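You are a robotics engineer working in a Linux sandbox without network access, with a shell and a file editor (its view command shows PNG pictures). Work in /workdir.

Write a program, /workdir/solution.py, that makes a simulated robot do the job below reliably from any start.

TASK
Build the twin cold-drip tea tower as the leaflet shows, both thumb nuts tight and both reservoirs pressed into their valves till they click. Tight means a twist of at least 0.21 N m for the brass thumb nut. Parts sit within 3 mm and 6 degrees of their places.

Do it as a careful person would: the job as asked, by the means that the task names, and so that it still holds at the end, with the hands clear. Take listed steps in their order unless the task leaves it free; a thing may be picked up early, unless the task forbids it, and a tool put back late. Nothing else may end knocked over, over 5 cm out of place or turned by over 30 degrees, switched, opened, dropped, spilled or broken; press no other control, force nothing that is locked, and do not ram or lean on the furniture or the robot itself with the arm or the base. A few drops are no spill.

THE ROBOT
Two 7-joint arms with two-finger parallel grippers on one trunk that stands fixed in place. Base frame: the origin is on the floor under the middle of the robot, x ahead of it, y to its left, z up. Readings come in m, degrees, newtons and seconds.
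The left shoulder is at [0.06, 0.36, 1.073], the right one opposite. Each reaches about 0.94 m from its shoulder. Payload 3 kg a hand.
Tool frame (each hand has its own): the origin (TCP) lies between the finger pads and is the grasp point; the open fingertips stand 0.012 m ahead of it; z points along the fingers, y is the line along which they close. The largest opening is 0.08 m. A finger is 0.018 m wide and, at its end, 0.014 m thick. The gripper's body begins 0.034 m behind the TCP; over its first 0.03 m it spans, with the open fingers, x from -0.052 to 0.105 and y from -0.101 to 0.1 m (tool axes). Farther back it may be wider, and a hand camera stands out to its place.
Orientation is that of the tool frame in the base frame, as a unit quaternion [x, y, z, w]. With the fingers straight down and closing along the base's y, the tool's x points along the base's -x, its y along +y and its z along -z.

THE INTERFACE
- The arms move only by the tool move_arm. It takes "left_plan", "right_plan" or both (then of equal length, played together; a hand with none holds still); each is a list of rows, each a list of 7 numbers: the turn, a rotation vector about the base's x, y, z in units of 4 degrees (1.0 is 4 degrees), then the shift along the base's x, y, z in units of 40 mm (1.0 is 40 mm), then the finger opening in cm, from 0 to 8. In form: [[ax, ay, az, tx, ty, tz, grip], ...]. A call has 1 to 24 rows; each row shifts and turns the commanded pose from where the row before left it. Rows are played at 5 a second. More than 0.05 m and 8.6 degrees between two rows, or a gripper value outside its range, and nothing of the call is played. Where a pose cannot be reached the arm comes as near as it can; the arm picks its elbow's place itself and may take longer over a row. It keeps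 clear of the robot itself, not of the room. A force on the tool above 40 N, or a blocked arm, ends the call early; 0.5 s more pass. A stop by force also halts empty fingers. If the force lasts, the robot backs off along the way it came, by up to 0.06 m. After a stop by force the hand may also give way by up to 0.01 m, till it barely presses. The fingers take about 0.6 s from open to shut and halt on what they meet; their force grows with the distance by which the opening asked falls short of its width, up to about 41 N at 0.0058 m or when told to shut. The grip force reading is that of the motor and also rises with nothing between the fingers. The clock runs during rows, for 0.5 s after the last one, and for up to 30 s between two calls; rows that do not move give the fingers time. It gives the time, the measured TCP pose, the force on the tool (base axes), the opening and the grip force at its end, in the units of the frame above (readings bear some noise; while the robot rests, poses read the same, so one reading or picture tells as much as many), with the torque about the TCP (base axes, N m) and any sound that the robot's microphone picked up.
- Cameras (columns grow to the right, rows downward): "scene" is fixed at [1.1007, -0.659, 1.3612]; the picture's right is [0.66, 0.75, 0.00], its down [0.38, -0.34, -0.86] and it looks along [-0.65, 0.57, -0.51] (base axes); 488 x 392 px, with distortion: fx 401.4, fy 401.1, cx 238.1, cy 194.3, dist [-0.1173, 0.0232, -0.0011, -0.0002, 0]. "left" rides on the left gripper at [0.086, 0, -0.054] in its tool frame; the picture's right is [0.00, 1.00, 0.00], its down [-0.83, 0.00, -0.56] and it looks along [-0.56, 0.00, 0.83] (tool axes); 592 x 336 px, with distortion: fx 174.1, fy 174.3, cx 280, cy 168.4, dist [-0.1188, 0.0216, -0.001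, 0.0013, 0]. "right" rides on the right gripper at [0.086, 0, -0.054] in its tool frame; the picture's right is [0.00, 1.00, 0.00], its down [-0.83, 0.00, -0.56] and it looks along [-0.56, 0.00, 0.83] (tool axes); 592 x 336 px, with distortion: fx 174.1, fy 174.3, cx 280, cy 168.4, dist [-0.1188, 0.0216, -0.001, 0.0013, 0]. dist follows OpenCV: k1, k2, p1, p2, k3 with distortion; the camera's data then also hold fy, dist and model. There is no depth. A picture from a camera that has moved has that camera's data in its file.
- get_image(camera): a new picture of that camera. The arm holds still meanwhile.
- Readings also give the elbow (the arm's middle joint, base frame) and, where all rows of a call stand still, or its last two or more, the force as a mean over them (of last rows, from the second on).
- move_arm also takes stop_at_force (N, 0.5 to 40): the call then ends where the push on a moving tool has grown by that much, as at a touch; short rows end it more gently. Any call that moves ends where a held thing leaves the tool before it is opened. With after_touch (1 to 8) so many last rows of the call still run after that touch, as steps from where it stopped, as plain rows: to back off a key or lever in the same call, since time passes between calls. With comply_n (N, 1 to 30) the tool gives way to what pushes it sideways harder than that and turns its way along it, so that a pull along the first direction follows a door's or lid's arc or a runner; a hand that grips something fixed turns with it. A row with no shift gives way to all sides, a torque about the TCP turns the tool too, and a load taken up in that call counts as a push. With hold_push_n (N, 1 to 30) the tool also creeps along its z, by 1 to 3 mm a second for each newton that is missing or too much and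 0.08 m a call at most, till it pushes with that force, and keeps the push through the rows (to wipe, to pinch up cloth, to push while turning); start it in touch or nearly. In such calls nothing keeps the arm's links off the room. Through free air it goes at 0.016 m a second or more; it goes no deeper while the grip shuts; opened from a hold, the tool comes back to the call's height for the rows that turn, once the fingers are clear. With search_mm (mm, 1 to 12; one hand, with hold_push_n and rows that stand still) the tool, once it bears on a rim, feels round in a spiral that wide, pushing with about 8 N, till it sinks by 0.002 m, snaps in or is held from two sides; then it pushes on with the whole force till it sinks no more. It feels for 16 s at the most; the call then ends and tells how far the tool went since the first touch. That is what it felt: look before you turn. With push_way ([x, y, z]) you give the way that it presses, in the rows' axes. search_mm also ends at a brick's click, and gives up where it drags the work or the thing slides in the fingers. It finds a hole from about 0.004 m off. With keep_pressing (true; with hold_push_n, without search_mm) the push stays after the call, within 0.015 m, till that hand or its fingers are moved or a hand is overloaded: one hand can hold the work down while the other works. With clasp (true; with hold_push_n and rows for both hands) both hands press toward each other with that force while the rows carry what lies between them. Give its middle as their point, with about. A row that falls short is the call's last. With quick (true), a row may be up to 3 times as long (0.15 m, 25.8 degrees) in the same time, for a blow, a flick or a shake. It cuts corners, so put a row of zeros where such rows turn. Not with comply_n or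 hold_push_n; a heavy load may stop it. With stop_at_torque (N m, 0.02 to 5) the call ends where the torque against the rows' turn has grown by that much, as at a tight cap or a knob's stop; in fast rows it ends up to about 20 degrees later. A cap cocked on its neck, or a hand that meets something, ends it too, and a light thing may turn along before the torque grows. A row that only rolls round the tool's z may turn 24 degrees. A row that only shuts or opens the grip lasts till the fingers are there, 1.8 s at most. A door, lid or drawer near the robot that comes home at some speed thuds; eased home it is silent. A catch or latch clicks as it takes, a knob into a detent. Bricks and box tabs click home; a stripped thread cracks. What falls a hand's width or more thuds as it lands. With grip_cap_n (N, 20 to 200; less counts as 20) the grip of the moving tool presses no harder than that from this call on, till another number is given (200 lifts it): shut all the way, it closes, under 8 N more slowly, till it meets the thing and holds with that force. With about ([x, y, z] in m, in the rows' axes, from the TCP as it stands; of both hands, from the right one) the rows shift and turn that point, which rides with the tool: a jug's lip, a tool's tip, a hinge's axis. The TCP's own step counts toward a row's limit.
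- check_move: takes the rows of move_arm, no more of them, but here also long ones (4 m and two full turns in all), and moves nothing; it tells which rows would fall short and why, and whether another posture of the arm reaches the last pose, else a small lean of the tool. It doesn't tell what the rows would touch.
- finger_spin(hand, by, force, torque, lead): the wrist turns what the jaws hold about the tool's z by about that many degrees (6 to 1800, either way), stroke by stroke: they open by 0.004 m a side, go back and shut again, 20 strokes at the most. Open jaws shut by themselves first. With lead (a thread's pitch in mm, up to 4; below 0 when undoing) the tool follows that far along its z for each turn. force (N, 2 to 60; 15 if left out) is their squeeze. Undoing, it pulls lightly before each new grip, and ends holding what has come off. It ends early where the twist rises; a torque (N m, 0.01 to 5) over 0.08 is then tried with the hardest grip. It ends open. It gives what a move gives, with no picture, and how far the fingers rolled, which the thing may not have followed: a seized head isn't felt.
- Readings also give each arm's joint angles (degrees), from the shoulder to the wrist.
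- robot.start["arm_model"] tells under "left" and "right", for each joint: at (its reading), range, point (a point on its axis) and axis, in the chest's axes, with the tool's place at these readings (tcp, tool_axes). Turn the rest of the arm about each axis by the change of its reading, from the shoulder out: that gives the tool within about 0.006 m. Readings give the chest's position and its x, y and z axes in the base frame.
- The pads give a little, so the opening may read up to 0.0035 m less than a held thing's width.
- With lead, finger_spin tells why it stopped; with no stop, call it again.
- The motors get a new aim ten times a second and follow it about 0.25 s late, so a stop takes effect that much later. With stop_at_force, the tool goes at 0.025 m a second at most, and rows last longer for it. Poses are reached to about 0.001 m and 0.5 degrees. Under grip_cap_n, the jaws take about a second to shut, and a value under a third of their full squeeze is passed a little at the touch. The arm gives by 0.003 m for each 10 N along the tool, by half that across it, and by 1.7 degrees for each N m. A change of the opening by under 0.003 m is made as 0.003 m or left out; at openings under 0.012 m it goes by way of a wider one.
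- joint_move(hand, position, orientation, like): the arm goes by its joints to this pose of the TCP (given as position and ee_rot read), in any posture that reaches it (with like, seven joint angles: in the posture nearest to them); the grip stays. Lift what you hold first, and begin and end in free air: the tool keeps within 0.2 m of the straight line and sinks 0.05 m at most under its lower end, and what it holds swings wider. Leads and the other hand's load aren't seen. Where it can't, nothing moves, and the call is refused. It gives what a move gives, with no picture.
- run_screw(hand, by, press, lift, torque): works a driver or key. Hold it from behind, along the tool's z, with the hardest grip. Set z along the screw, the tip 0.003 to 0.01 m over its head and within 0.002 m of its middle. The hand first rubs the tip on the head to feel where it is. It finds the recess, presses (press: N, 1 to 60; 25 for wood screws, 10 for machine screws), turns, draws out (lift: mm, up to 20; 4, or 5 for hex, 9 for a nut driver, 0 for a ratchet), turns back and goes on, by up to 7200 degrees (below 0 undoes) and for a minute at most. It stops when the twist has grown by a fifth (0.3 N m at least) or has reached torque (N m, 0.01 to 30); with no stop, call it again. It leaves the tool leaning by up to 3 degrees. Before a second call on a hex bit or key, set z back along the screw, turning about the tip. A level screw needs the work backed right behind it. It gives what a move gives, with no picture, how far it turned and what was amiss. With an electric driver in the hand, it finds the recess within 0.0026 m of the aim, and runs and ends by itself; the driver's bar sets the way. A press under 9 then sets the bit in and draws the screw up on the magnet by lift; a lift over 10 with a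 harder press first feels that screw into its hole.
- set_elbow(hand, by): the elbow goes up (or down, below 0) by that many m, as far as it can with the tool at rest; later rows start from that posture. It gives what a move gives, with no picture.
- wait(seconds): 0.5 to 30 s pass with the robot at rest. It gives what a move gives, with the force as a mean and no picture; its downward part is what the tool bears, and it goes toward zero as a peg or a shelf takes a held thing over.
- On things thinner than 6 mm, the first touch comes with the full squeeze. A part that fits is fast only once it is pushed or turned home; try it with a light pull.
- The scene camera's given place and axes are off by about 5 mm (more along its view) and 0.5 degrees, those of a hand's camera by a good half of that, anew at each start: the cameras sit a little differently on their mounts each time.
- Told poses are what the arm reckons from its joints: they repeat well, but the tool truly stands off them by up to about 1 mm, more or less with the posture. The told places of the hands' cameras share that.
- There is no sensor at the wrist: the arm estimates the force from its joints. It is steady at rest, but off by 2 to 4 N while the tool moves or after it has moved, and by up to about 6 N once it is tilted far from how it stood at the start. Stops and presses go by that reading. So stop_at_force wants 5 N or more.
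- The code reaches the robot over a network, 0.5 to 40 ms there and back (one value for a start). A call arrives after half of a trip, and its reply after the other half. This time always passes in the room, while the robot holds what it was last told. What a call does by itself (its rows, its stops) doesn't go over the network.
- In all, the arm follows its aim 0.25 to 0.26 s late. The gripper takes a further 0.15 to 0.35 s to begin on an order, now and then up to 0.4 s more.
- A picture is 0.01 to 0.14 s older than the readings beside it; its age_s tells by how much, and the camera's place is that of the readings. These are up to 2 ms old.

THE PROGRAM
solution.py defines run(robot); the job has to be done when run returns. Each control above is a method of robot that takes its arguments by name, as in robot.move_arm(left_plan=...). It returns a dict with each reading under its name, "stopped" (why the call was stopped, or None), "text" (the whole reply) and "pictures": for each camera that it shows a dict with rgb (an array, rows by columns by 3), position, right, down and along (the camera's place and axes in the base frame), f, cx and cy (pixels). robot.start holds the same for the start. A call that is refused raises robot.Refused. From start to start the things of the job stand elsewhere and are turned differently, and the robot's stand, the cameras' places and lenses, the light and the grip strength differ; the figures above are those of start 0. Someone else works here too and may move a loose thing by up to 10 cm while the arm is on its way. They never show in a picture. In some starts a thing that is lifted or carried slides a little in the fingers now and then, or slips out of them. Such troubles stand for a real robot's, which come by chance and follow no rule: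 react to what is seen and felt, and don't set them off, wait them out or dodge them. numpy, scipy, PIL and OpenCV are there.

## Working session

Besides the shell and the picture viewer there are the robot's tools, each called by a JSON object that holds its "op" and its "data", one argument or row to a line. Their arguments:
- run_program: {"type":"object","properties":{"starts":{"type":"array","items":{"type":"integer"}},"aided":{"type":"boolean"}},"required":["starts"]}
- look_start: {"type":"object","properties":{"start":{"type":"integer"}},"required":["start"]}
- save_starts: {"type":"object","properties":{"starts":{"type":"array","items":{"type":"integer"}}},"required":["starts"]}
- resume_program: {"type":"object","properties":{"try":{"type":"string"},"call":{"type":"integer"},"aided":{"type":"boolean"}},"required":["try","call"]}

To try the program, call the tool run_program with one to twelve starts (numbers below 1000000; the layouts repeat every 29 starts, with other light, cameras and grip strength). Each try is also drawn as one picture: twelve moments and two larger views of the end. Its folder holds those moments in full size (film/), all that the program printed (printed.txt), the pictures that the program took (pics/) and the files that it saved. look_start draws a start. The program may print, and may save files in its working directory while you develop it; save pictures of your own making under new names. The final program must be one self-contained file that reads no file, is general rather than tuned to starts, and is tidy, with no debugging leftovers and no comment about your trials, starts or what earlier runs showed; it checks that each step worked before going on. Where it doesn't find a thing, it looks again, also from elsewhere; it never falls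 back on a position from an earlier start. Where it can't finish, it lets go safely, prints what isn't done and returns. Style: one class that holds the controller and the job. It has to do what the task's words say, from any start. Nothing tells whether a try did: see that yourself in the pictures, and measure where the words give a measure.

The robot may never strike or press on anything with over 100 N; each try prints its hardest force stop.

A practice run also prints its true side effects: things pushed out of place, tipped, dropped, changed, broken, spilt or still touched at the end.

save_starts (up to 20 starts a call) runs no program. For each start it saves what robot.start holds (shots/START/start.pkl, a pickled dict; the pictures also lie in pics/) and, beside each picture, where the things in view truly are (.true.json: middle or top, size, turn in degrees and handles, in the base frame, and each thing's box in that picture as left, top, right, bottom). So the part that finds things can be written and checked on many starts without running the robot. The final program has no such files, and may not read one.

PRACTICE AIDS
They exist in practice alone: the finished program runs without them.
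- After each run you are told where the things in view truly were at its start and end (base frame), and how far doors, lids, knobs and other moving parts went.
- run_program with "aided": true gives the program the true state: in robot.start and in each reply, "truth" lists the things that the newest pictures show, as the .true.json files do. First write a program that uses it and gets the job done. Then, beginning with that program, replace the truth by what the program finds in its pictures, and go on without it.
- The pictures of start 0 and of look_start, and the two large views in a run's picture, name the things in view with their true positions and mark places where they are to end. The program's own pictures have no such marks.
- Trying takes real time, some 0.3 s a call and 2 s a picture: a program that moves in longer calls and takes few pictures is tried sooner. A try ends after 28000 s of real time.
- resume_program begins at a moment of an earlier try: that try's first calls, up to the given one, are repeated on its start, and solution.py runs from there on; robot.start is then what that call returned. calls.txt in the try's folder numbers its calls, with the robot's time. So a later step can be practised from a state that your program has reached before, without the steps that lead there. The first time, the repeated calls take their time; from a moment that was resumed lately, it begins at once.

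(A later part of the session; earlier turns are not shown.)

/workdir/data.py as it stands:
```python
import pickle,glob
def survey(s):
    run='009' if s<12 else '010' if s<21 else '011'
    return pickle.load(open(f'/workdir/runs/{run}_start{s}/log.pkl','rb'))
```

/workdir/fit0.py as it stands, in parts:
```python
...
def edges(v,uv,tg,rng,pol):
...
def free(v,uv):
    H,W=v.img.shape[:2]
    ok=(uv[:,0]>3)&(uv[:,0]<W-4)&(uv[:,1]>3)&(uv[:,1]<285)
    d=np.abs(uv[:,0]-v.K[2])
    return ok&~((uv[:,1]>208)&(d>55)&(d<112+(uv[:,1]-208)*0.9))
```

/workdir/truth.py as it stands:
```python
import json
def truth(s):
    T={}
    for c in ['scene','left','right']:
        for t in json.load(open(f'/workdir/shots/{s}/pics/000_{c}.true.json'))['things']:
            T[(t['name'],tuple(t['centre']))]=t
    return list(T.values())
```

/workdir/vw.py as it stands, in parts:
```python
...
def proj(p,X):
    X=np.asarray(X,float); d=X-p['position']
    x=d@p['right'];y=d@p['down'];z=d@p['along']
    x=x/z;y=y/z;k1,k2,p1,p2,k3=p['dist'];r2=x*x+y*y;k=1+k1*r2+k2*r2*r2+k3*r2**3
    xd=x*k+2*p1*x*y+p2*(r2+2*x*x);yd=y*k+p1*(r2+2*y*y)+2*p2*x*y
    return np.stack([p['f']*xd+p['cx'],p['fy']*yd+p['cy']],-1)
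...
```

View /workdir/v/a.png

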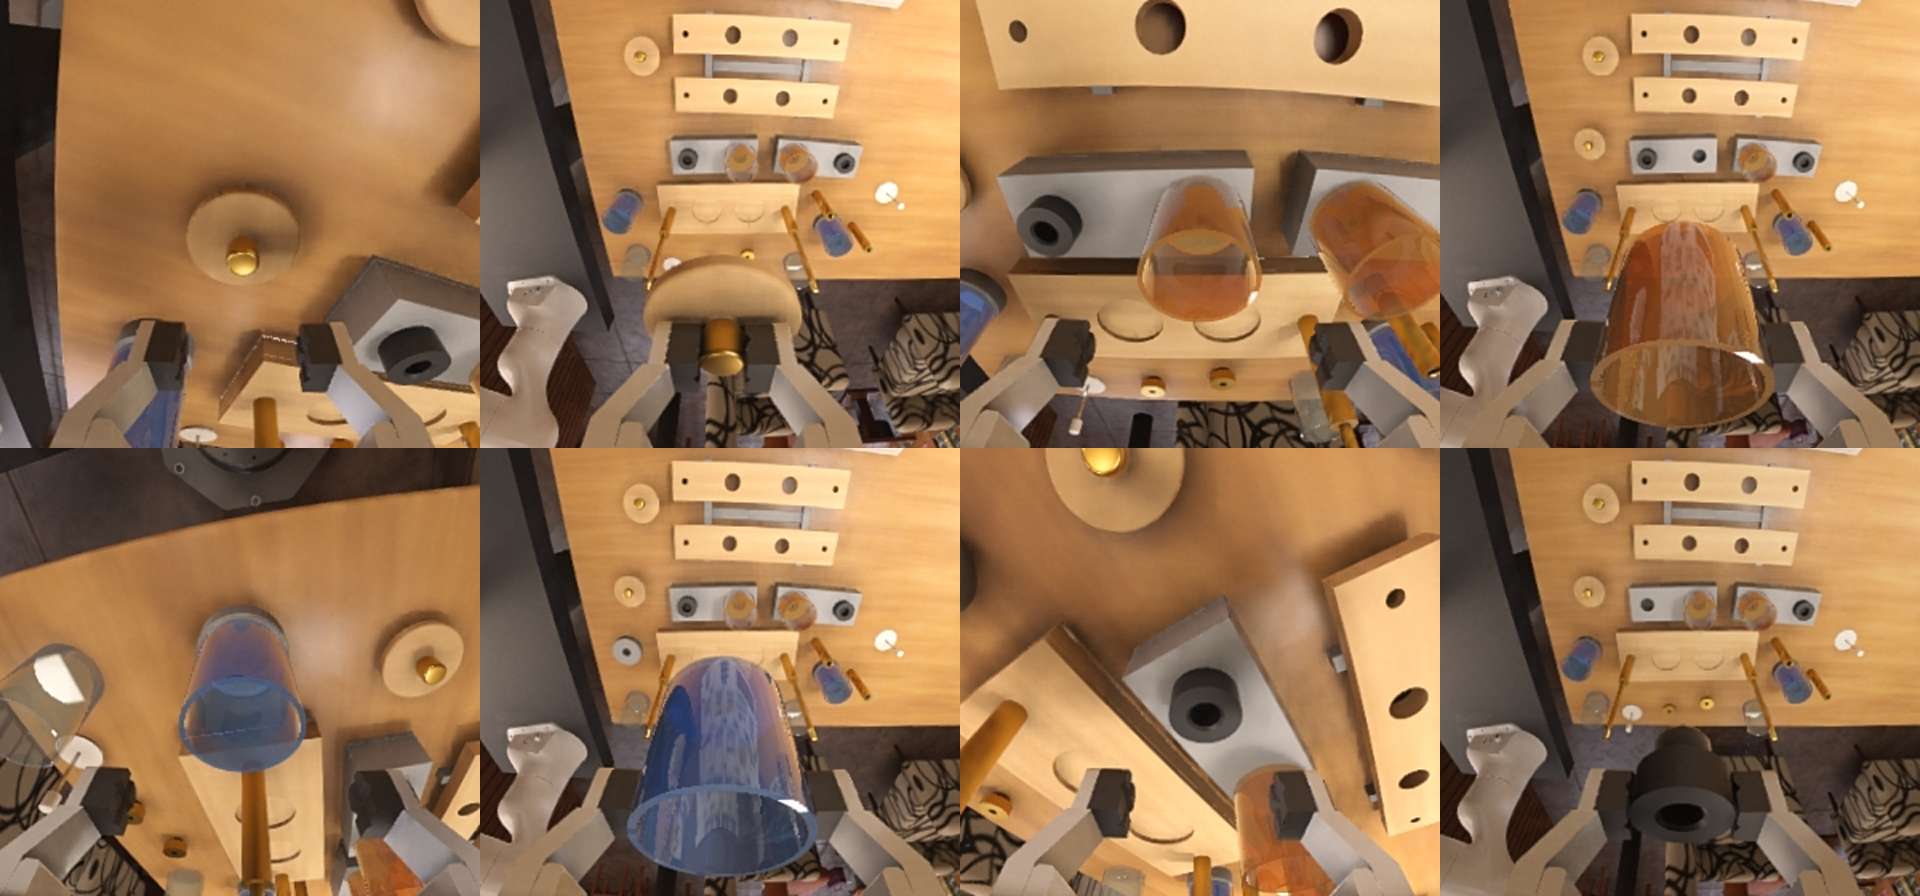

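```bash
mkdir -p /workdir/src; cd /workdir/src; cat > a_head.py <<'E'
"""Builds the twin cold-drip tea tower with two arms and their hand cameras.

Parts are found by colour, located by fitting their outlines to the pictures, taken with a grasp that
keeps the arm clear of everything else, and lowered into place under a force guard.
Lengths are in metres, angles in degrees; a part's own frame has its origin in the middle of its top.
"""
from types import SimpleNamespace as Record

import cv2
import numpy as np
from scipy.spatial.transform import Rotation

TABLE = 0.74
BASE_TOP = 0.766
ROD_TOP = 0.99
ROD_X = 0.112
SEAT_X = 0.042
HANDS = ("left", "right")
UP = np.array([0.0, 0.0, 1.0])
FINGERS_DOWN = np.diag([-1.0, 1.0, -1.0])
CAMERA_AXES = Rotation.from_euler("xyz", [-34.24, 0, 90], degrees=True).as_matrix()
CAMERA_PLACE = np.array([0.0859, 0.0, -0.0543])

# Mean and spread of log brightness, log red/green and log blue/green, all relative to the table.
COLOURS = {
    "table": ((0.0, 0.0, 0.0), (0.22, 0.045, 0.055)),
    "wood": ((0.18, -0.085, 0.115), (0.15, 0.035, 0.045)),
    "amber": ((-0.32, 0.07, -0.09), (0.14, 0.06, 0.07)),
    "black": ((-1.2, -0.23, 0.42), (0.35, 0.08, 0.10)),
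    "grey": ((-0.1, -0.24, 0.42), (0.22, 0.05, 0.06)),
    "white": ((0.38, -0.235, 0.39), (0.14, 0.05, 0.07)),
    "glass": ((-0.11, -0.11, 0.245), (0.13, 0.04, 0.06)),
    "gold": ((0.1, -0.05, -0.29), (0.4, 0.09, 0.10)),
    "bronze": ((-0.6, 0.24, -0.58), (0.22, 0.09, 0.18)),
    "blue": ((-0.6, -0.4, 0.85), (0.35, 0.25, 0.22)),
}


# Outline elements. shade is +1 where the part is brighter than what lies beyond the edge, -1 where darker.
def ring(z, r, x=0.0, half="all", shade=0):
    return Record(form="ring", z=z, r=r, x=x, half=half, shade=shade)


def flanks(z0, z1, r, x=0.0, shade=0):
    return Record(form="flanks", z0=z0, z1=z1, r=r, x=x, shade=shade)


def frame(hx, y0, y1, z0, z1, shade=0):
    corners = np.array([[-hx, y0, z0], [hx, y0, z0], [hx, y1, z1], [-hx, y1, z1]])
    return [Record(form="line", a=corners[i - 1], b=corners[i], shade=shade) for i in range(4)]


# Colour probes: the share of these points at height z that has (or, if not wanted, lacks) the colours.
def disc(colours, z, r0, r1, wanted=True):
    points = np.mgrid[-r1:r1 + 1e-6:0.001, -r1:r1 + 1e-6:0.001].reshape(2, -1).T
    radius = np.hypot(*points.T)
    return Record(colours=colours, z=z, points=points[(radius >= r0) & (radius <= r1)], wanted=wanted)


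def strip(colours, z, x0, x1, y0, y1, wanted=True):
    points = np.mgrid[x0:x1:0.001, y0:y1:0.001].reshape(2, -1).T
    return Record(colours=colours, z=z, points=points, wanted=wanted)


def board(hx, hy):
    return [strip("wood", -0.002, -hx + 0.004, hx - 0.004, -hy + 0.003, hy - 0.003),
            strip("wood", -0.002, -hx, hx, hy + 0.004, hy + 0.012, False),
            strip("wood", -0.002, -hx, hx, -hy - 0.012, -hy - 0.004, False),
            strip("wood", -0.002, hx + 0.004, hx + 0.014, -hy, hy, False),
            strip("wood", -0.002, -hx - 0.014, -hx - 0.004, -hy, hy, False)]


LEAN = np.radians(29.0)
SHEET = 0.304 * np.array([np.sin(LEAN), np.cos(LEAN)])

# top: height of a part's top as it is laid out; solids: (radius, depth of top, depth of bottom).
KINDS = {
    "base": Record(
        top=BASE_TOP, yaws=range(-88, 92, 4), probes=board(0.135, 0.055),
        outline=frame(0.135, -0.055, 0.055, 0, 0) + [
            element for side in (-1, 1) for element in (
                flanks(0.005, 0.08, 0.0086, side * ROD_X), flanks(0.095, 0.219, 0.004, side * ROD_X),
                ring(0, 0.0293, side * SEAT_X, "near"))]),
    "leaflet": Record(
        top=TABLE, yaws=range(-12, 13, 2),
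        probes=[strip("white grey", 0.008, -0.205, 0.205, 0.008, 0.02),
                strip("white grey", 0, -0.205, 0.205, -0.014, -0.002, False)],
        outline=frame(0.212, 0, SHEET[0], 0, SHEET[1], 1)),
    "beaker": Record(
        top=0.806, probes=[disc("glass", -0.015, 0, 0.02), disc("glass", -0.05, 0, 0.02)],
        solids=[(0.028, 0, 0.066)],
        outline=[ring(0, 0.028), ring(0, 0.0255), flanks(-0.062, -0.004, 0.028), ring(-0.066, 0.028, half="near")]),
    "shelf": Record(
        top=0.767, yaws=range(-88, 92, 4), probes=board(0.13, 0.026),
        outline=frame(0.13, -0.026, 0.026, 0, 0, 1) + [
            ring(0, r, side * x, shade=-1) for side in (-1, 1) for x, r in ((SEAT_X, 0.0115), (ROD_X, 0.0048))]),
    "brew glass": Record(
        top=0.832, probes=[disc("amber", -0.012, 0, 0.02), disc("amber", -0.04, 0, 0.02)],
        solids=[(0.027, 0, 0.055), (0.011, 0.055, 0.082)],
        outline=[ring(0, 0.027), ring(0, 0.0242), flanks(-0.052, -0.004, 0.0265), ring(-0.055, 0.026, half="near")]),
    "filter": Record(
        top=0.804, probes=[disc("white", -0.061, 0.005, 0.019), disc("white", -0.061, 0.027, 0.033, False)],
        solids=[(0.006, 0, 0.014), (0.002, 0.014, 0.061), (0.0225, 0.061, 0.064)],
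        outline=[ring(-0.061, 0.0225, half="far", shade=1), ring(-0.063, 0.0225, half="near", shade=1),
                 ring(0, 0.006, half="far"), flanks(-0.013, -0.002, 0.006), ring(-0.014, 0.006, half="near")]),
    "spacer": Record(
        top=0.832, probes=[disc("bronze", -0.075, 0, 0.005), disc("bronze", -0.045, 0, 0.005),
                           disc("bronze gold", -0.015, 0, 0.005), disc("bronze", 0.03, 0, 0.005, False)],
        solids=[(0.0087, 0, 0.092)],
        outline=[ring(0, 0.0087), ring(0, 0.0047, shade=-1), flanks(-0.09, -0.003, 0.0087),
                 ring(-0.092, 0.0087, half="near")]),
    "nut": Record(
        top=0.757, probes=[disc("gold", 0, 0.006, 0.013), disc("gold", 0, 0.019, 0.025, False)],
        solids=[(0.015, 0, 0.011), (0.009, 0.011, 0.017)],
        outline=[ring(0, 0.015), ring(0, 0.004, shade=-1), ring(-0.011, 0.015, half="near")]),
    "valve": Record(
        top=0.792, probes=[disc("black", 0, 0, 0.015), disc("black", 0, 0.022, 0.028, False)],
        solids=[(0.017, 0, 0.015), (0.011, 0.015, 0.043)],
        outline=[ring(0, 0.017, half="far"), ring(0, 0.007, shade=-1), flanks(-0.014, -0.001, 0.017),
                 ring(-0.015, 0.017, half="near")]),
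    "reservoir": Record(
        top=0.824, probes=[disc("blue", -0.012, 0, 0.022), disc("blue", -0.05, 0, 0.022)],
        solids=[(0.028, 0, 0.067), (0.0065, 0.067, 0.081)],
        outline=[ring(0, 0.028), ring(0, 0.0252), flanks(-0.063, -0.004, 0.0275), ring(-0.067, 0.027, half="near")]),
    "lid": Record(
        top=0.768, probes=[disc("wood", -0.014, 0.012, 0.026), disc("wood", -0.014, 0.034, 0.04, False),
                           disc("gold bronze", -0.004, 0, 0.006)],
        solids=[(0.0075, 0, 0.014), (0.029, 0.014, 0.02), (0.024, 0.02, 0.028)],
        outline=[ring(-0.014, 0.029), ring(-0.02, 0.029, half="near"), ring(0, 0.0075, half="far"),
                 flanks(-0.013, -0.002, 0.0075), ring(-0.014, 0.0075, half="near")]),
}


def turn(vector):
    """The rotation matrix of a rotation vector in radians."""
    return cv2.Rodrigues(np.asarray(vector, float))[0]


def upright(position, yaw=0.0):
    return Record(p=np.array(position, float), R=turn(UP * np.radians(yaw)))


def heading(pose):
    return np.degrees(np.arctan2(pose.R[1, 0], pose.R[0, 0]))


def column(centre, top, radius=0.0, half=(0.0, 0.0), yaw=0.0, bottom=0.0):
    """An upright box with rounded corners, which also serves as a cylinder."""
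    return Record(centre=np.array(centre[:2]), top=top, bottom=bottom, radius=radius, half=half, yaw=yaw)


def distance(points, solid, hollow_below=False):
    """Signed distance of points from a column; unless hollow_below, it reaches down to the floor."""
    c, s = np.cos(np.radians(solid.yaw)), np.sin(np.radians(solid.yaw))
    x, y = points[..., 0] - solid.centre[0], points[..., 1] - solid.centre[1]
    u, v = np.abs(c * x + s * y) - solid.half[0], np.abs(c * y - s * x) - solid.half[1]
    side = np.hypot(np.maximum(u, 0), np.maximum(v, 0)) + np.minimum(np.maximum(u, v), 0) - solid.radius
    high = points[..., 2] - solid.top
    if hollow_below:
        high = np.maximum(high, solid.bottom - points[..., 2])
    return np.hypot(np.maximum(side, 0), np.maximum(high, 0)) + np.minimum(np.maximum(side, high), 0)


E
cat > c_see.py <<'E'
    # ------------------------------------------------------------------ pictures

    def make_view(self, hand, picture, gap):
        """A picture with the pose that the tool had, which the camera's data give without noise."""
        u, _, vt = np.linalg.svd(np.c_[picture["right"], picture["down"], picture["along"]])
        axes = u @ vt @ CAMERA_AXES.T
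        view = Record(hand=hand, R=axes, p=np.array(picture["position"]) - axes @ CAMERA_PLACE,
                      image=np.asarray(picture["rgb"], np.float32), shares=None, dist=picture["dist"],
                      lens=(picture["f"], picture.get("fy", picture["f"]), picture["cx"], picture["cy"]))
        view.free = np.zeros(view.image.shape[:2], np.uint8)
        view.free[3:-3, 3:-3] = 1
        mount = self.arms[hand].mount
        boxes = [((-0.034, 0.034), (y, y + 0.052), (-0.05, -0.033)) for y in (-0.104, -0.052, 0, 0.052)]
        for side in (-1, 1):
            boxes.append(((-0.01, 0.01), side * (gap / 2 + np.array([0, 0.016])), (-0.008, 0.0135)))
            boxes.append(((-0.012, 0.012), side * (gap / 2 + np.array([0.004, 0.029])), (-0.036, -0.006)))
        for box in boxes:
            corners = np.array(np.meshgrid(*box)).reshape(3, -1).T
            pixels = self.pixels(view, (corners - mount.p) @ mount.R)
            hull = cv2.convexHull(np.round(pixels).astype(np.int32))
            cv2.fillConvexPoly(view.free, hull, 0)
        view.free = cv2.erode(view.free, np.ones((3, 3), np.uint8))
        return view

    def camera(self, view):
        mount = self.arms[view.hand].mount
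        return Record(p=view.p + view.R @ mount.p, R=view.R @ mount.R)

    @staticmethod
    def pixels(view, rays):
        """Where points given in the camera's axes lie in the picture."""
        depth = np.maximum(rays[..., 2], np.hypot(rays[..., 0], rays[..., 1]) / 3 + 1e-6)
        x, y = rays[..., 0] / depth, rays[..., 1] / depth
        k1, k2, p1, p2, k3 = view.dist
        r2 = x * x + y * y
        k = 1 + r2 * (k1 + r2 * (k2 + r2 * k3))
        return np.stack([view.lens[0] * (x * k + 2 * p1 * x * y + p2 * (r2 + 2 * x * x)) + view.lens[2],
                         view.lens[1] * (y * k + p1 * (r2 + 2 * y * y) + 2 * p2 * x * y) + view.lens[3]], -1)

    def project(self, view, points):
        camera = self.camera(view)
        return self.pixels(view, (points - camera.p) @ camera.R)

    @staticmethod
    def sample(image, pixels, how=cv2.INTER_LINEAR):
        return cv2.remap(image, np.atleast_3d(pixels).reshape(len(pixels), -1, 2).astype(np.float32), None, how)

    def colour_shares(self, view):
        """For each named colour, how likely each pixel is to have it."""
        if view.shares is None:
            logs = np.log(cv2.GaussianBlur(view.image, (0, 0), 0.6) + 8)
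            features = np.dstack([logs[..., 1], logs[..., 0] - logs[..., 1], logs[..., 2] - logs[..., 1]])
            on_table = self.project(view, np.mgrid[0.27:0.95:0.01, -0.26:0.3:0.01, TABLE:TABLE + 1].T.reshape(-1, 3))
            seen = self.sample(features, on_table)[self.sample(view.free, on_table, cv2.INTER_NEAREST) > 0]
            table = np.median(seen, 0)
            for _ in range(3):
                table = np.median(seen[np.argsort((np.abs(seen - table) / [5, 1, 1.5]).max(1))[:len(seen) // 2]], 0)
            likely = {name: np.exp(-0.5 * (((features - table - np.float32(mean)) / np.float32(spread)) ** 2).sum(2))
                      for name, (mean, spread) in COLOURS.items()}
            total = sum(likely.values()) + 0.02
            view.shares = {name: (value / total).astype(np.float16) for name, value in likely.items()}
        return view.shares

    # ------------------------------------------------------------------ finding parts

    def candidates(self, kind, views, count, solids=()):
        """The places on the table whose colours fit this kind best, as (score, pose)."""
        model, step = KINDS[kind], 0.002
        grid = np.moveaxis(np.mgrid[0.14:1.06:step, -0.36:0.52:step].astype(np.float32), 0, -1)
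        layers = {}
        for probe in model.probes:
            if (probe.colours, probe.z) in layers:
                continue
            points = np.dstack([grid, np.full(grid.shape[:2], model.top + probe.z, np.float32)])
            total, weights = 0.0, 1e-3
            for view in views:
                pixels, eye = self.project(view, points), self.camera(view).p
                share = sum(self.colour_shares(view)[name].astype(np.float32) for name in probe.colours.split())
                steep = (eye[2] - points[..., 2]) / np.linalg.norm(points - eye, axis=2)
                weight = self.sample(view.free, pixels, cv2.INTER_NEAREST) * steep ** 6
                total, weights = total + weight * self.sample(share, pixels), weights + weight
            layers[probe.colours, probe.z] = (total / weights).astype(np.float32)
        best, best_yaw = np.zeros(grid.shape[:2]), np.zeros(grid.shape[:2])
        for yaw in getattr(model, "yaws", [0]):
            score = 1.0
            for probe in model.probes:
                cells = np.round(probe.points @ upright(UP, yaw).R[:2, :2].T / step).astype(int)
                size = np.abs(cells).max(0)
                kernel = np.zeros(2 * size + 1, np.float32)
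                np.add.at(kernel, tuple((cells + size).T), 1 / len(cells))
                share = cv2.filter2D(layers[probe.colours, probe.z], -1, kernel, borderType=cv2.BORDER_CONSTANT)
                score = score * np.clip(share if probe.wanted else 1 - share, 0, 1)
            best_yaw[score > best] = yaw
            best = np.maximum(best, score)
        for solid in solids:
            best[distance(np.dstack([grid, np.zeros(best.shape)]), solid) < 0.004] = 0
        found = []
        for _ in range(count):
            cell = np.unravel_index(best.argmax(), best.shape)
            pose = upright([*grid[cell], model.top], best_yaw[cell])
            found.append((best[cell], pose))
            along = np.abs((grid - grid[cell]) @ pose.R[:2, :2]) - (0.1 if kind == "shelf" else 0, 0)
            best[np.hypot(np.maximum(along[..., 0], 0), along[..., 1]) < (0.018 if kind == "spacer" else 0.03)] = 0
        return found

    # ------------------------------------------------------------------ fitting outlines

    @staticmethod
    def outline_points(outline, eye):
        """Points on an outline as seen from eye, with their tangents, outward normals and element numbers."""
        rows = []
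        for number, element in enumerate(outline):
            if element.form == "line":
                span = element.b - element.a
                count = int(np.clip(80 * np.linalg.norm(span) / np.linalg.norm(eye - element.a - span / 2), 4, 70))
                points = element.a + np.outer((np.arange(count) + 0.5) / count, span)
                along = np.tile(span / np.linalg.norm(span), (count, 1))
                middle = np.mean([other.a for other in outline if other.form == "line"], 0)
                outward = points - middle - along * ((points - middle) @ along[0])[:, None]
            elif element.form == "ring":
                centre = np.array([element.x, 0, element.z])
                count = int(np.clip(550 * element.r / np.linalg.norm(eye - centre), 10, 120))
                angles = np.arange(count) * 2 * np.pi / count
                outward = np.c_[np.cos(angles), np.sin(angles), 0 * angles]
                near = outward @ (eye - centre) > element.r
                outward = outward[{"all": near | ~near, "near": near, "far": ~near}[element.half]]
                points, along = centre + element.r * outward, np.cross(UP, outward)
            else:
                away = np.hypot(eye[0] - element.x, eye[1])
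                if away < 1.5 * element.r:
                    continue
                seen = np.arctan2(away, eye[2] - element.z1) - np.arctan2(away, eye[2] - element.z0)
                count = int(np.clip(87 * seen, 1, 50))
                angles = np.arctan2(eye[1], eye[0] - element.x) + np.repeat([-1, 1], count) * np.arccos(element.r / away)
                outward = np.c_[np.cos(angles), np.sin(angles), 0 * angles]
                heights = element.z0 + (np.arange(count) + 0.5) / count * (element.z1 - element.z0)
                points = [element.x, 0, 0] + element.r * outward + np.outer(np.tile(heights, 2), UP)
                along = np.tile(UP, (2 * count, 1))
            rows.append(np.c_[points, along, outward, np.full(len(points), number)])
        rows = np.vstack(rows)
        return rows[:, :3], rows[:, 3:6], rows[:, 6:9], rows[:, 9].astype(int)

    def visible_outline(self, view, outline, pose, solids):
        """The outline's points in the part's frame that this view shows, with their normals in the picture."""
        eye = self.camera(view).p
        local, along, outward, number = self.outline_points(outline, (eye - pose.p) @ pose.R)
        points = local @ pose.R.T + pose.p
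        pixels = self.project(view, points)
        normal = (self.project(view, points + 1e-4 * along @ pose.R.T) - pixels)[:, ::-1] * (1, -1)
        normal /= np.linalg.norm(normal, axis=1)[:, None] + 1e-12
        normal *= np.sign(((self.project(view, points + 1e-4 * outward @ pose.R.T) - pixels) * normal).sum(1))[:, None]
        seen = self.sample(view.free, pixels, cv2.INTER_NEAREST)[:, 0] > 0
        rays = points[:, None] + (eye - points)[:, None] * np.linspace(0.04, 0.96, 40)[:, None]
        for solid in solids:
            seen &= distance(rays, solid, True).min(1) > 0.001
        shade = np.array([element.shade for element in outline])[number]
        return Record(view=view, local=local[seen], normal=normal[seen], number=number[seen], shade=shade[seen])

    def contrast(self, track, pixels, shifts):
        """The colour step across each outline point, moved along its normal by each of the shifts."""
        along = track.normal[:, None, ::-1] * (0.8, -0.8)
        spots = pixels[:, None] + shifts[:, None] * track.normal[:, None]
        step = sum(sign * self.sample(track.view.image, spots - sign * 0.5 * track.normal[:, None] + k * along,
                                      cv2.INTER_CUBIC) for sign in (1, -1) for k in (-1, 0, 1)) / 3
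        return np.linalg.norm(step, axis=2) * (track.shade[:, None] * step.sum(2) >= 0)

    def nearest_edges(self, track, pixels, reach):
        """How far along its normal each point's edge lies, in pixels, and how strong that edge is."""
        shifts = np.arange(-reach - 0.5, reach + 0.51, 0.25)
        step = self.contrast(track, pixels, shifts)
        peaks = (step[:, 1:-1] >= step[:, :-2]) & (step[:, 1:-1] > step[:, 2:])
        worth = peaks * np.sqrt(step[:, 1:-1]) * np.exp(-0.5 * (shifts[1:-1] / reach) ** 2)
        best, rows = worth.argmax(1) + 1, np.arange(len(step))
        a, b, c = (step[rows, best + k] for k in (-1, 0, 1))
        return shifts[best] + np.clip(0.125 * (a - c) / np.minimum(a - 2 * b + c, -1e-6), -0.125, 0.125), b * peaks.any(1)

    def best_shift(self, tracks, pose, shifts):
        """Of these shifts of the part, the one that lays its outline on the strongest edges."""
        score = np.zeros(len(shifts))
        offsets = np.arange(-30, 30.1, 0.5)
        for track in tracks:
            points = track.local @ pose.R.T + pose.p
            pixels = self.project(track.view, points)
            step = self.contrast(track, pixels, offsets)
            moved = self.project(track.view, points[:, None] + shifts) - pixels[:, None]
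            cells = np.clip(np.round(2 * (moved * track.normal[:, None]).sum(2) + 60), 0, 120).astype(int)
            score += np.take_along_axis(step / (step + 12), cells, 1).sum(0)
        return shifts[score.argmax()]

    def fit(self, outline, views, guess, spread, solids=(), search=None, calibrate=None):
        """Fits an outline to the views. spread is how far the pose may be off the guess (3 shifts, 3 turns).

        search holds shifts to try first. With calibrate (six such spreads) the camera mounts are fitted too.
        The result's quality is the share of the visible outline that lies on an edge.
        """
        pose = Record(p=guess.p.copy(), R=guess.R.copy(), quality=0.0, support=0)
        hands = sorted({view.hand for view in views}) if calibrate else []
        spreads = np.r_[spread, np.tile(calibrate or [], len(hands))].reshape(-1, 6) * np.repeat([1, np.pi / 180], 3)
        spreads = np.r_[spreads.ravel(), np.full(len(outline), 0.4)]
        state = np.zeros(len(spreads))
        for stage, reach in enumerate((5, 4, 3, 2, 1.5, 1.5) if calibrate else (2.5, 2, 1.5, 1.25, 1.25)):
            if stage in (0, 2):
                tracks = [self.visible_outline(view, outline, pose, solids) for view in views]
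                tracks = [track for track in tracks if len(track.local) > 3]
                if not tracks:
                    return pose
            if stage == 0 and search is not None:
                state[:3] = self.best_shift(tracks, pose, search)
                pose.p = pose.p + state[:3]
            rows, errors, strengths = [], [], []
            for track in tracks:
                view, points = track.view, track.local @ pose.R.T + pose.p
                pixels = self.project(view, points)
                growth = state[-len(outline):][track.number]
                error, strength = self.nearest_edges(track, pixels + growth[:, None] * track.normal, reach)
                slope = ((self.project(view, points[:, None] + 1e-5 * np.eye(3)) - pixels[:, None])
                         * track.normal[:, None]).sum(2) / 1e-5
                blocks = [slope, np.cross(points - pose.p, slope)]
                for hand in hands:
                    moved = (slope, np.cross(points - self.camera(view).p, slope))
                    blocks += [-(hand == view.hand) * block @ view.R for block in moved]
                rows.append(np.hstack(blocks + [np.eye(len(outline))[track.number]]))
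                errors.append(error)
                strengths.append(strength)
            rows, errors, strengths = np.vstack(rows), np.concatenate(errors), np.concatenate(strengths)
            change = np.zeros(len(state))
            for _ in range(4):
                left = errors - rows @ change
                weights = strengths ** 2 / (strengths ** 2 + 80) / (1 + (left / (0.35 * reach)) ** 2) ** 2 / 0.7 ** 2
                information = rows.T @ (weights[:, None] * rows) + np.diag(spreads ** -2.0)
                change = np.linalg.solve(information, rows.T @ (weights * errors) - state / spreads ** 2)
            state += change
            pose.p, pose.R = pose.p + change[:3], turn(change[3:6]) @ pose.R
            for k, hand in enumerate(hands, 1):
                mount = self.arms[hand].mount
                mount.p, mount.R = mount.p + change[6 * k:6 * k + 3], turn(change[6 * k + 3:6 * k + 6]) @ mount.R
        on_edge = (np.abs(left) < 0.5) & (strengths > 5)
        pose.quality, pose.support = on_edge.mean(), int(on_edge.sum())
        pose.growth, pose.sigma = state[-len(outline):], np.sqrt(np.diag(np.linalg.inv(information)))
        return pose

E
cd ..; cat > off.py <<'E'
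import sys,time,types,pickle,glob
import numpy as np, cv2
np.set_printoptions(precision=2,suppress=True,linewidth=200)
src=open('/workdir/src/a_head.py').read()+'class See:\n'+open('/workdir/src/c_see.py').read()
exec(compile(src,'see','exec'))
def new():
    s=See(); s.arms={h:Record(mount=Record(p=CAMERA_PLACE.copy(),R=CAMERA_AXES.copy())) for h in HANDS}; return s
def mnt(s,h): m=s.arms[h].mount; return np.r_[(m.p-CAMERA_PLACE)*1000,Rotation.from_matrix(m.R@CAMERA_AXES.T).as_rotvec(degrees=True)]
def square(r,step):
    return np.mgrid[-r:r+1e-6:step,-r:r+1e-6:step,0:1].T.reshape(-1,3)
def overlay(s,view,outline,pose,solids=(),scale=4,pad=14,size=None):
    t=s.visible_outline(view,outline,pose,solids); px=s.project(view,t.local@pose.R.T+pose.p)
    im=view.image[...,::-1].astype(np.uint8).copy(); im[view.free==0]//=2
    if len(px)==0: return im[:50,:50]
    lo=np.maximum(px.min(0)-pad,0).astype(int);hi=(px.max(0)+pad).astype(int)
    if size: scale=size/(hi-lo).max()
    im=cv2.resize(im[lo[1]:hi[1],lo[0]:hi[0]],None,fx=scale,fy=scale,interpolation=cv2.INTER_CUBIC)
    for u in (px-lo+.5)*scale-.5: cv2.circle(im,tuple(np.round(u).astype(int)),0 if scale<3 else 1,(0,255,0),-1)
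    return im
E
cat > t_det.py <<'E'
from off import *
from data import *
from truth import truth
from vw import hs,vs
names={'beaker':'glass beaker','shelf':'tower shelf','brew glass':'amber brew glass','filter':'white filter','spacer':'brass spacer','nut':'brass thumb nut','valve':'black drip valve','reservoir':'blue reservoir','lid':'wooden lid','base':'tower base'}
for st in map(int,sys.argv[1:]):
    t0=time.time();s=new();V=[s.make_view(l['cam'],l['pic'],0.08) for l in survey(st) if l['tag'] in('sur','cal')]
    T=truth(st)
    def err(k,p):
        d=[np.linalg.norm(p.p[:2]-t['centre'][:2]) for t in T if t['name']==names.get(k)]
        return min(d)*1000 if d else -1
    c=s.candidates('base',V,1)[0]
    b=s.fit(KINDS['base'].outline,V,c[1],[.02,.02,.001,.15,.15,5],search=square(.01,.002),calibrate=[.003]*3+[.35]*3)
    print(st,'base %.2f q%.2f e%.1f'%(c[0],b.quality,err('base',b)),mnt(s,'left'),mnt(s,'right'))
    sol=[column(b.p,1,0,(.135,.055),heading(b))]
    for k in KINDS:
        if k=='base':continue
        out=[]
        for sc,p in s.candidates(k,V,1 if k=='leaflet' else 3,sol):
            near=sorted(V,key=lambda v:np.linalg.norm(s.camera(v).p-p.p-v.R[:,0]*0.08))
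            near=[v for v in near if s.sample(v.free,s.project(v,p.p[None]),0)[0,0]][:5]
            if k=='leaflet': f=s.fit(KINDS[k].outline,V,p,[.05,.01,.001,.5,.1,3],search=square(.01,.002)*[4,1,1])
            elif k=='shelf': f=s.fit(KINDS[k].outline,near,p,[.01,.01,.01,.1,.1,3],search=np.vstack([square(.008,.002)-UP*z for z in(0,.012)]))
            else: f=s.fit(KINDS[k].outline,near,p,[.01,.01,.001,.1,.1,.1],search=square(.008,.001))
            out.append('%.2f q%.2f e%3.0f'%(sc,f.quality,err(k,f))+(' %s %.0f'%(np.round(f.p*1000),heading(f)) if k in('leaflet',) else ''))
        print('   %-10s'%k,' | '.join(out))
    print('   t',round(time.time()-t0,1),flush=True)
E
python t_det.py 0 15 21
```

```text
0 base 0.65 q0.84 e1.0 [-1.34 -2.03  1.78  0.28  0.26 -0.52] [ 1.29  2.04  0.33 -0.12  0.13 -0.  ]
   leaflet    0.78 q0.84 e -1 [547. 290. 745.] -2
   beaker     0.90 q0.63 e  1 | 0.67 q0.63 e  3 | 0.20 q0.33 e624
   shelf      0.63 q0.99 e  2 | 0.49 q0.98 e  2 | 0.28 q0.14 e137
   brew glass 0.82 q0.13 e399 | 0.74 q0.07 e374 | 0.69 q0.13 e335
   filter     0.85 q0.90 e  1 | 0.77 q0.75 e  2 | 0.49 q0.23 e692
   spacer     0.65 q0.88 e  1 | 0.28 q0.80 e  1 | 0.10 q0.35 e266
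   nut        0.91 q0.82 e  2 | 0.85 q0.92 e 86 | 0.25 q0.33 e316
   valve      0.66 q0.94 e  2 | 0.61 q0.90 e  1 | 0.55 q0.24 e252
   reservoir  0.85 q0.79 e -1 | 0.39 q0.56 e -1 | 0.37 q0.31 e -1
   lid        0.61 q0.81 e  1 | 0.44 q0.81 e  2 | 0.07 q0.27 e 86
   t 9.5
15 base 0.69 q0.84 e1.6 [-1.17  0.16  4.31  0.32 -0.25 -0.1 ] [-1.86  1.75  5.32 -0.11  0.   -0.07]
   leaflet    0.88 q0.68 e -1 [474. 309. 741.] 5
   beaker     0.60 q0.51 e  2 | 0.59 q0.61 e  2 | 0.20 q0.30 e615
   shelf      0.67 q0.98 e  1 | 0.55 q0.97 e  1 | 0.28 q0.13 e151
   brew glass 0.38 q0.18 e381 | 0.36 q0.17 e346 | 0.27 q0.13 e403
   filter     0.87 q0.86 e  1 | 0.81 q0.87 e  2 | 0.52 q0.16 e535
   spacer     0.44 q0.72 e  1 | 0.35 q0.88 e  2 | 0.08 q0.17 e248
   nut        0.92 q0.86 e133 | 0.92 q0.82 e  2 | 0.25 q0.32 e320
   valve      0.64 q0.88 e  1 | 0.55 q0.08 e381 | 0.53 q0.08 e439
   reservoir  0.79 q0.66 e -1 | 0.76 q0.66 e -1 | 0.20 q0.21 e -1
   lid        0.51 q0.77 e  1 | 0.47 q0.81 e  2 | 0.08 q0.19 e348
   t 14.9
21 base 0.62 q0.74 e0.8 [ 8.82  0.47 -0.44 -0.85 -1.74 -0.72] [ 0.31  0.17  1.61  0.23  0.22 -0.17]
   leaflet    0.85 q0.48 e -1 [530. 323. 742.] 2
   beaker     0.60 q0.56 e  1 | 0.51 q0.74 e  2 | 0.23 q0.34 e542
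   shelf      0.57 q0.35 e  6 | 0.45 q0.62 e  3 | 0.25 q0.19 e115
   brew glass 0.65 q0.18 e410 | 0.53 q0.15 e370 | 0.39 q0.10 e358
   filter     0.79 q0.88 e  1 | 0.64 q0.92 e  1 | 0.46 q0.20 e567
   spacer     0.39 q0.65 e  1 | 0.34 q0.77 e  2 | 0.13 q0.36 e278
   nut        0.83 q0.86 e369 | 0.54 q0.69 e  4 | 0.24 q0.25 e160
   valve      0.65 q0.68 e  2 | 0.53 q0.12 e447 | 0.52 q0.12 e485
   reservoir  0.82 q0.76 e -1 | 0.77 q0.48 e -1 | 0.27 q0.27 e -1
   lid        0.59 q0.62 e  1 | 0.54 q0.46 e  6 | 0.12 q0.25 e445
   t 13.6
```

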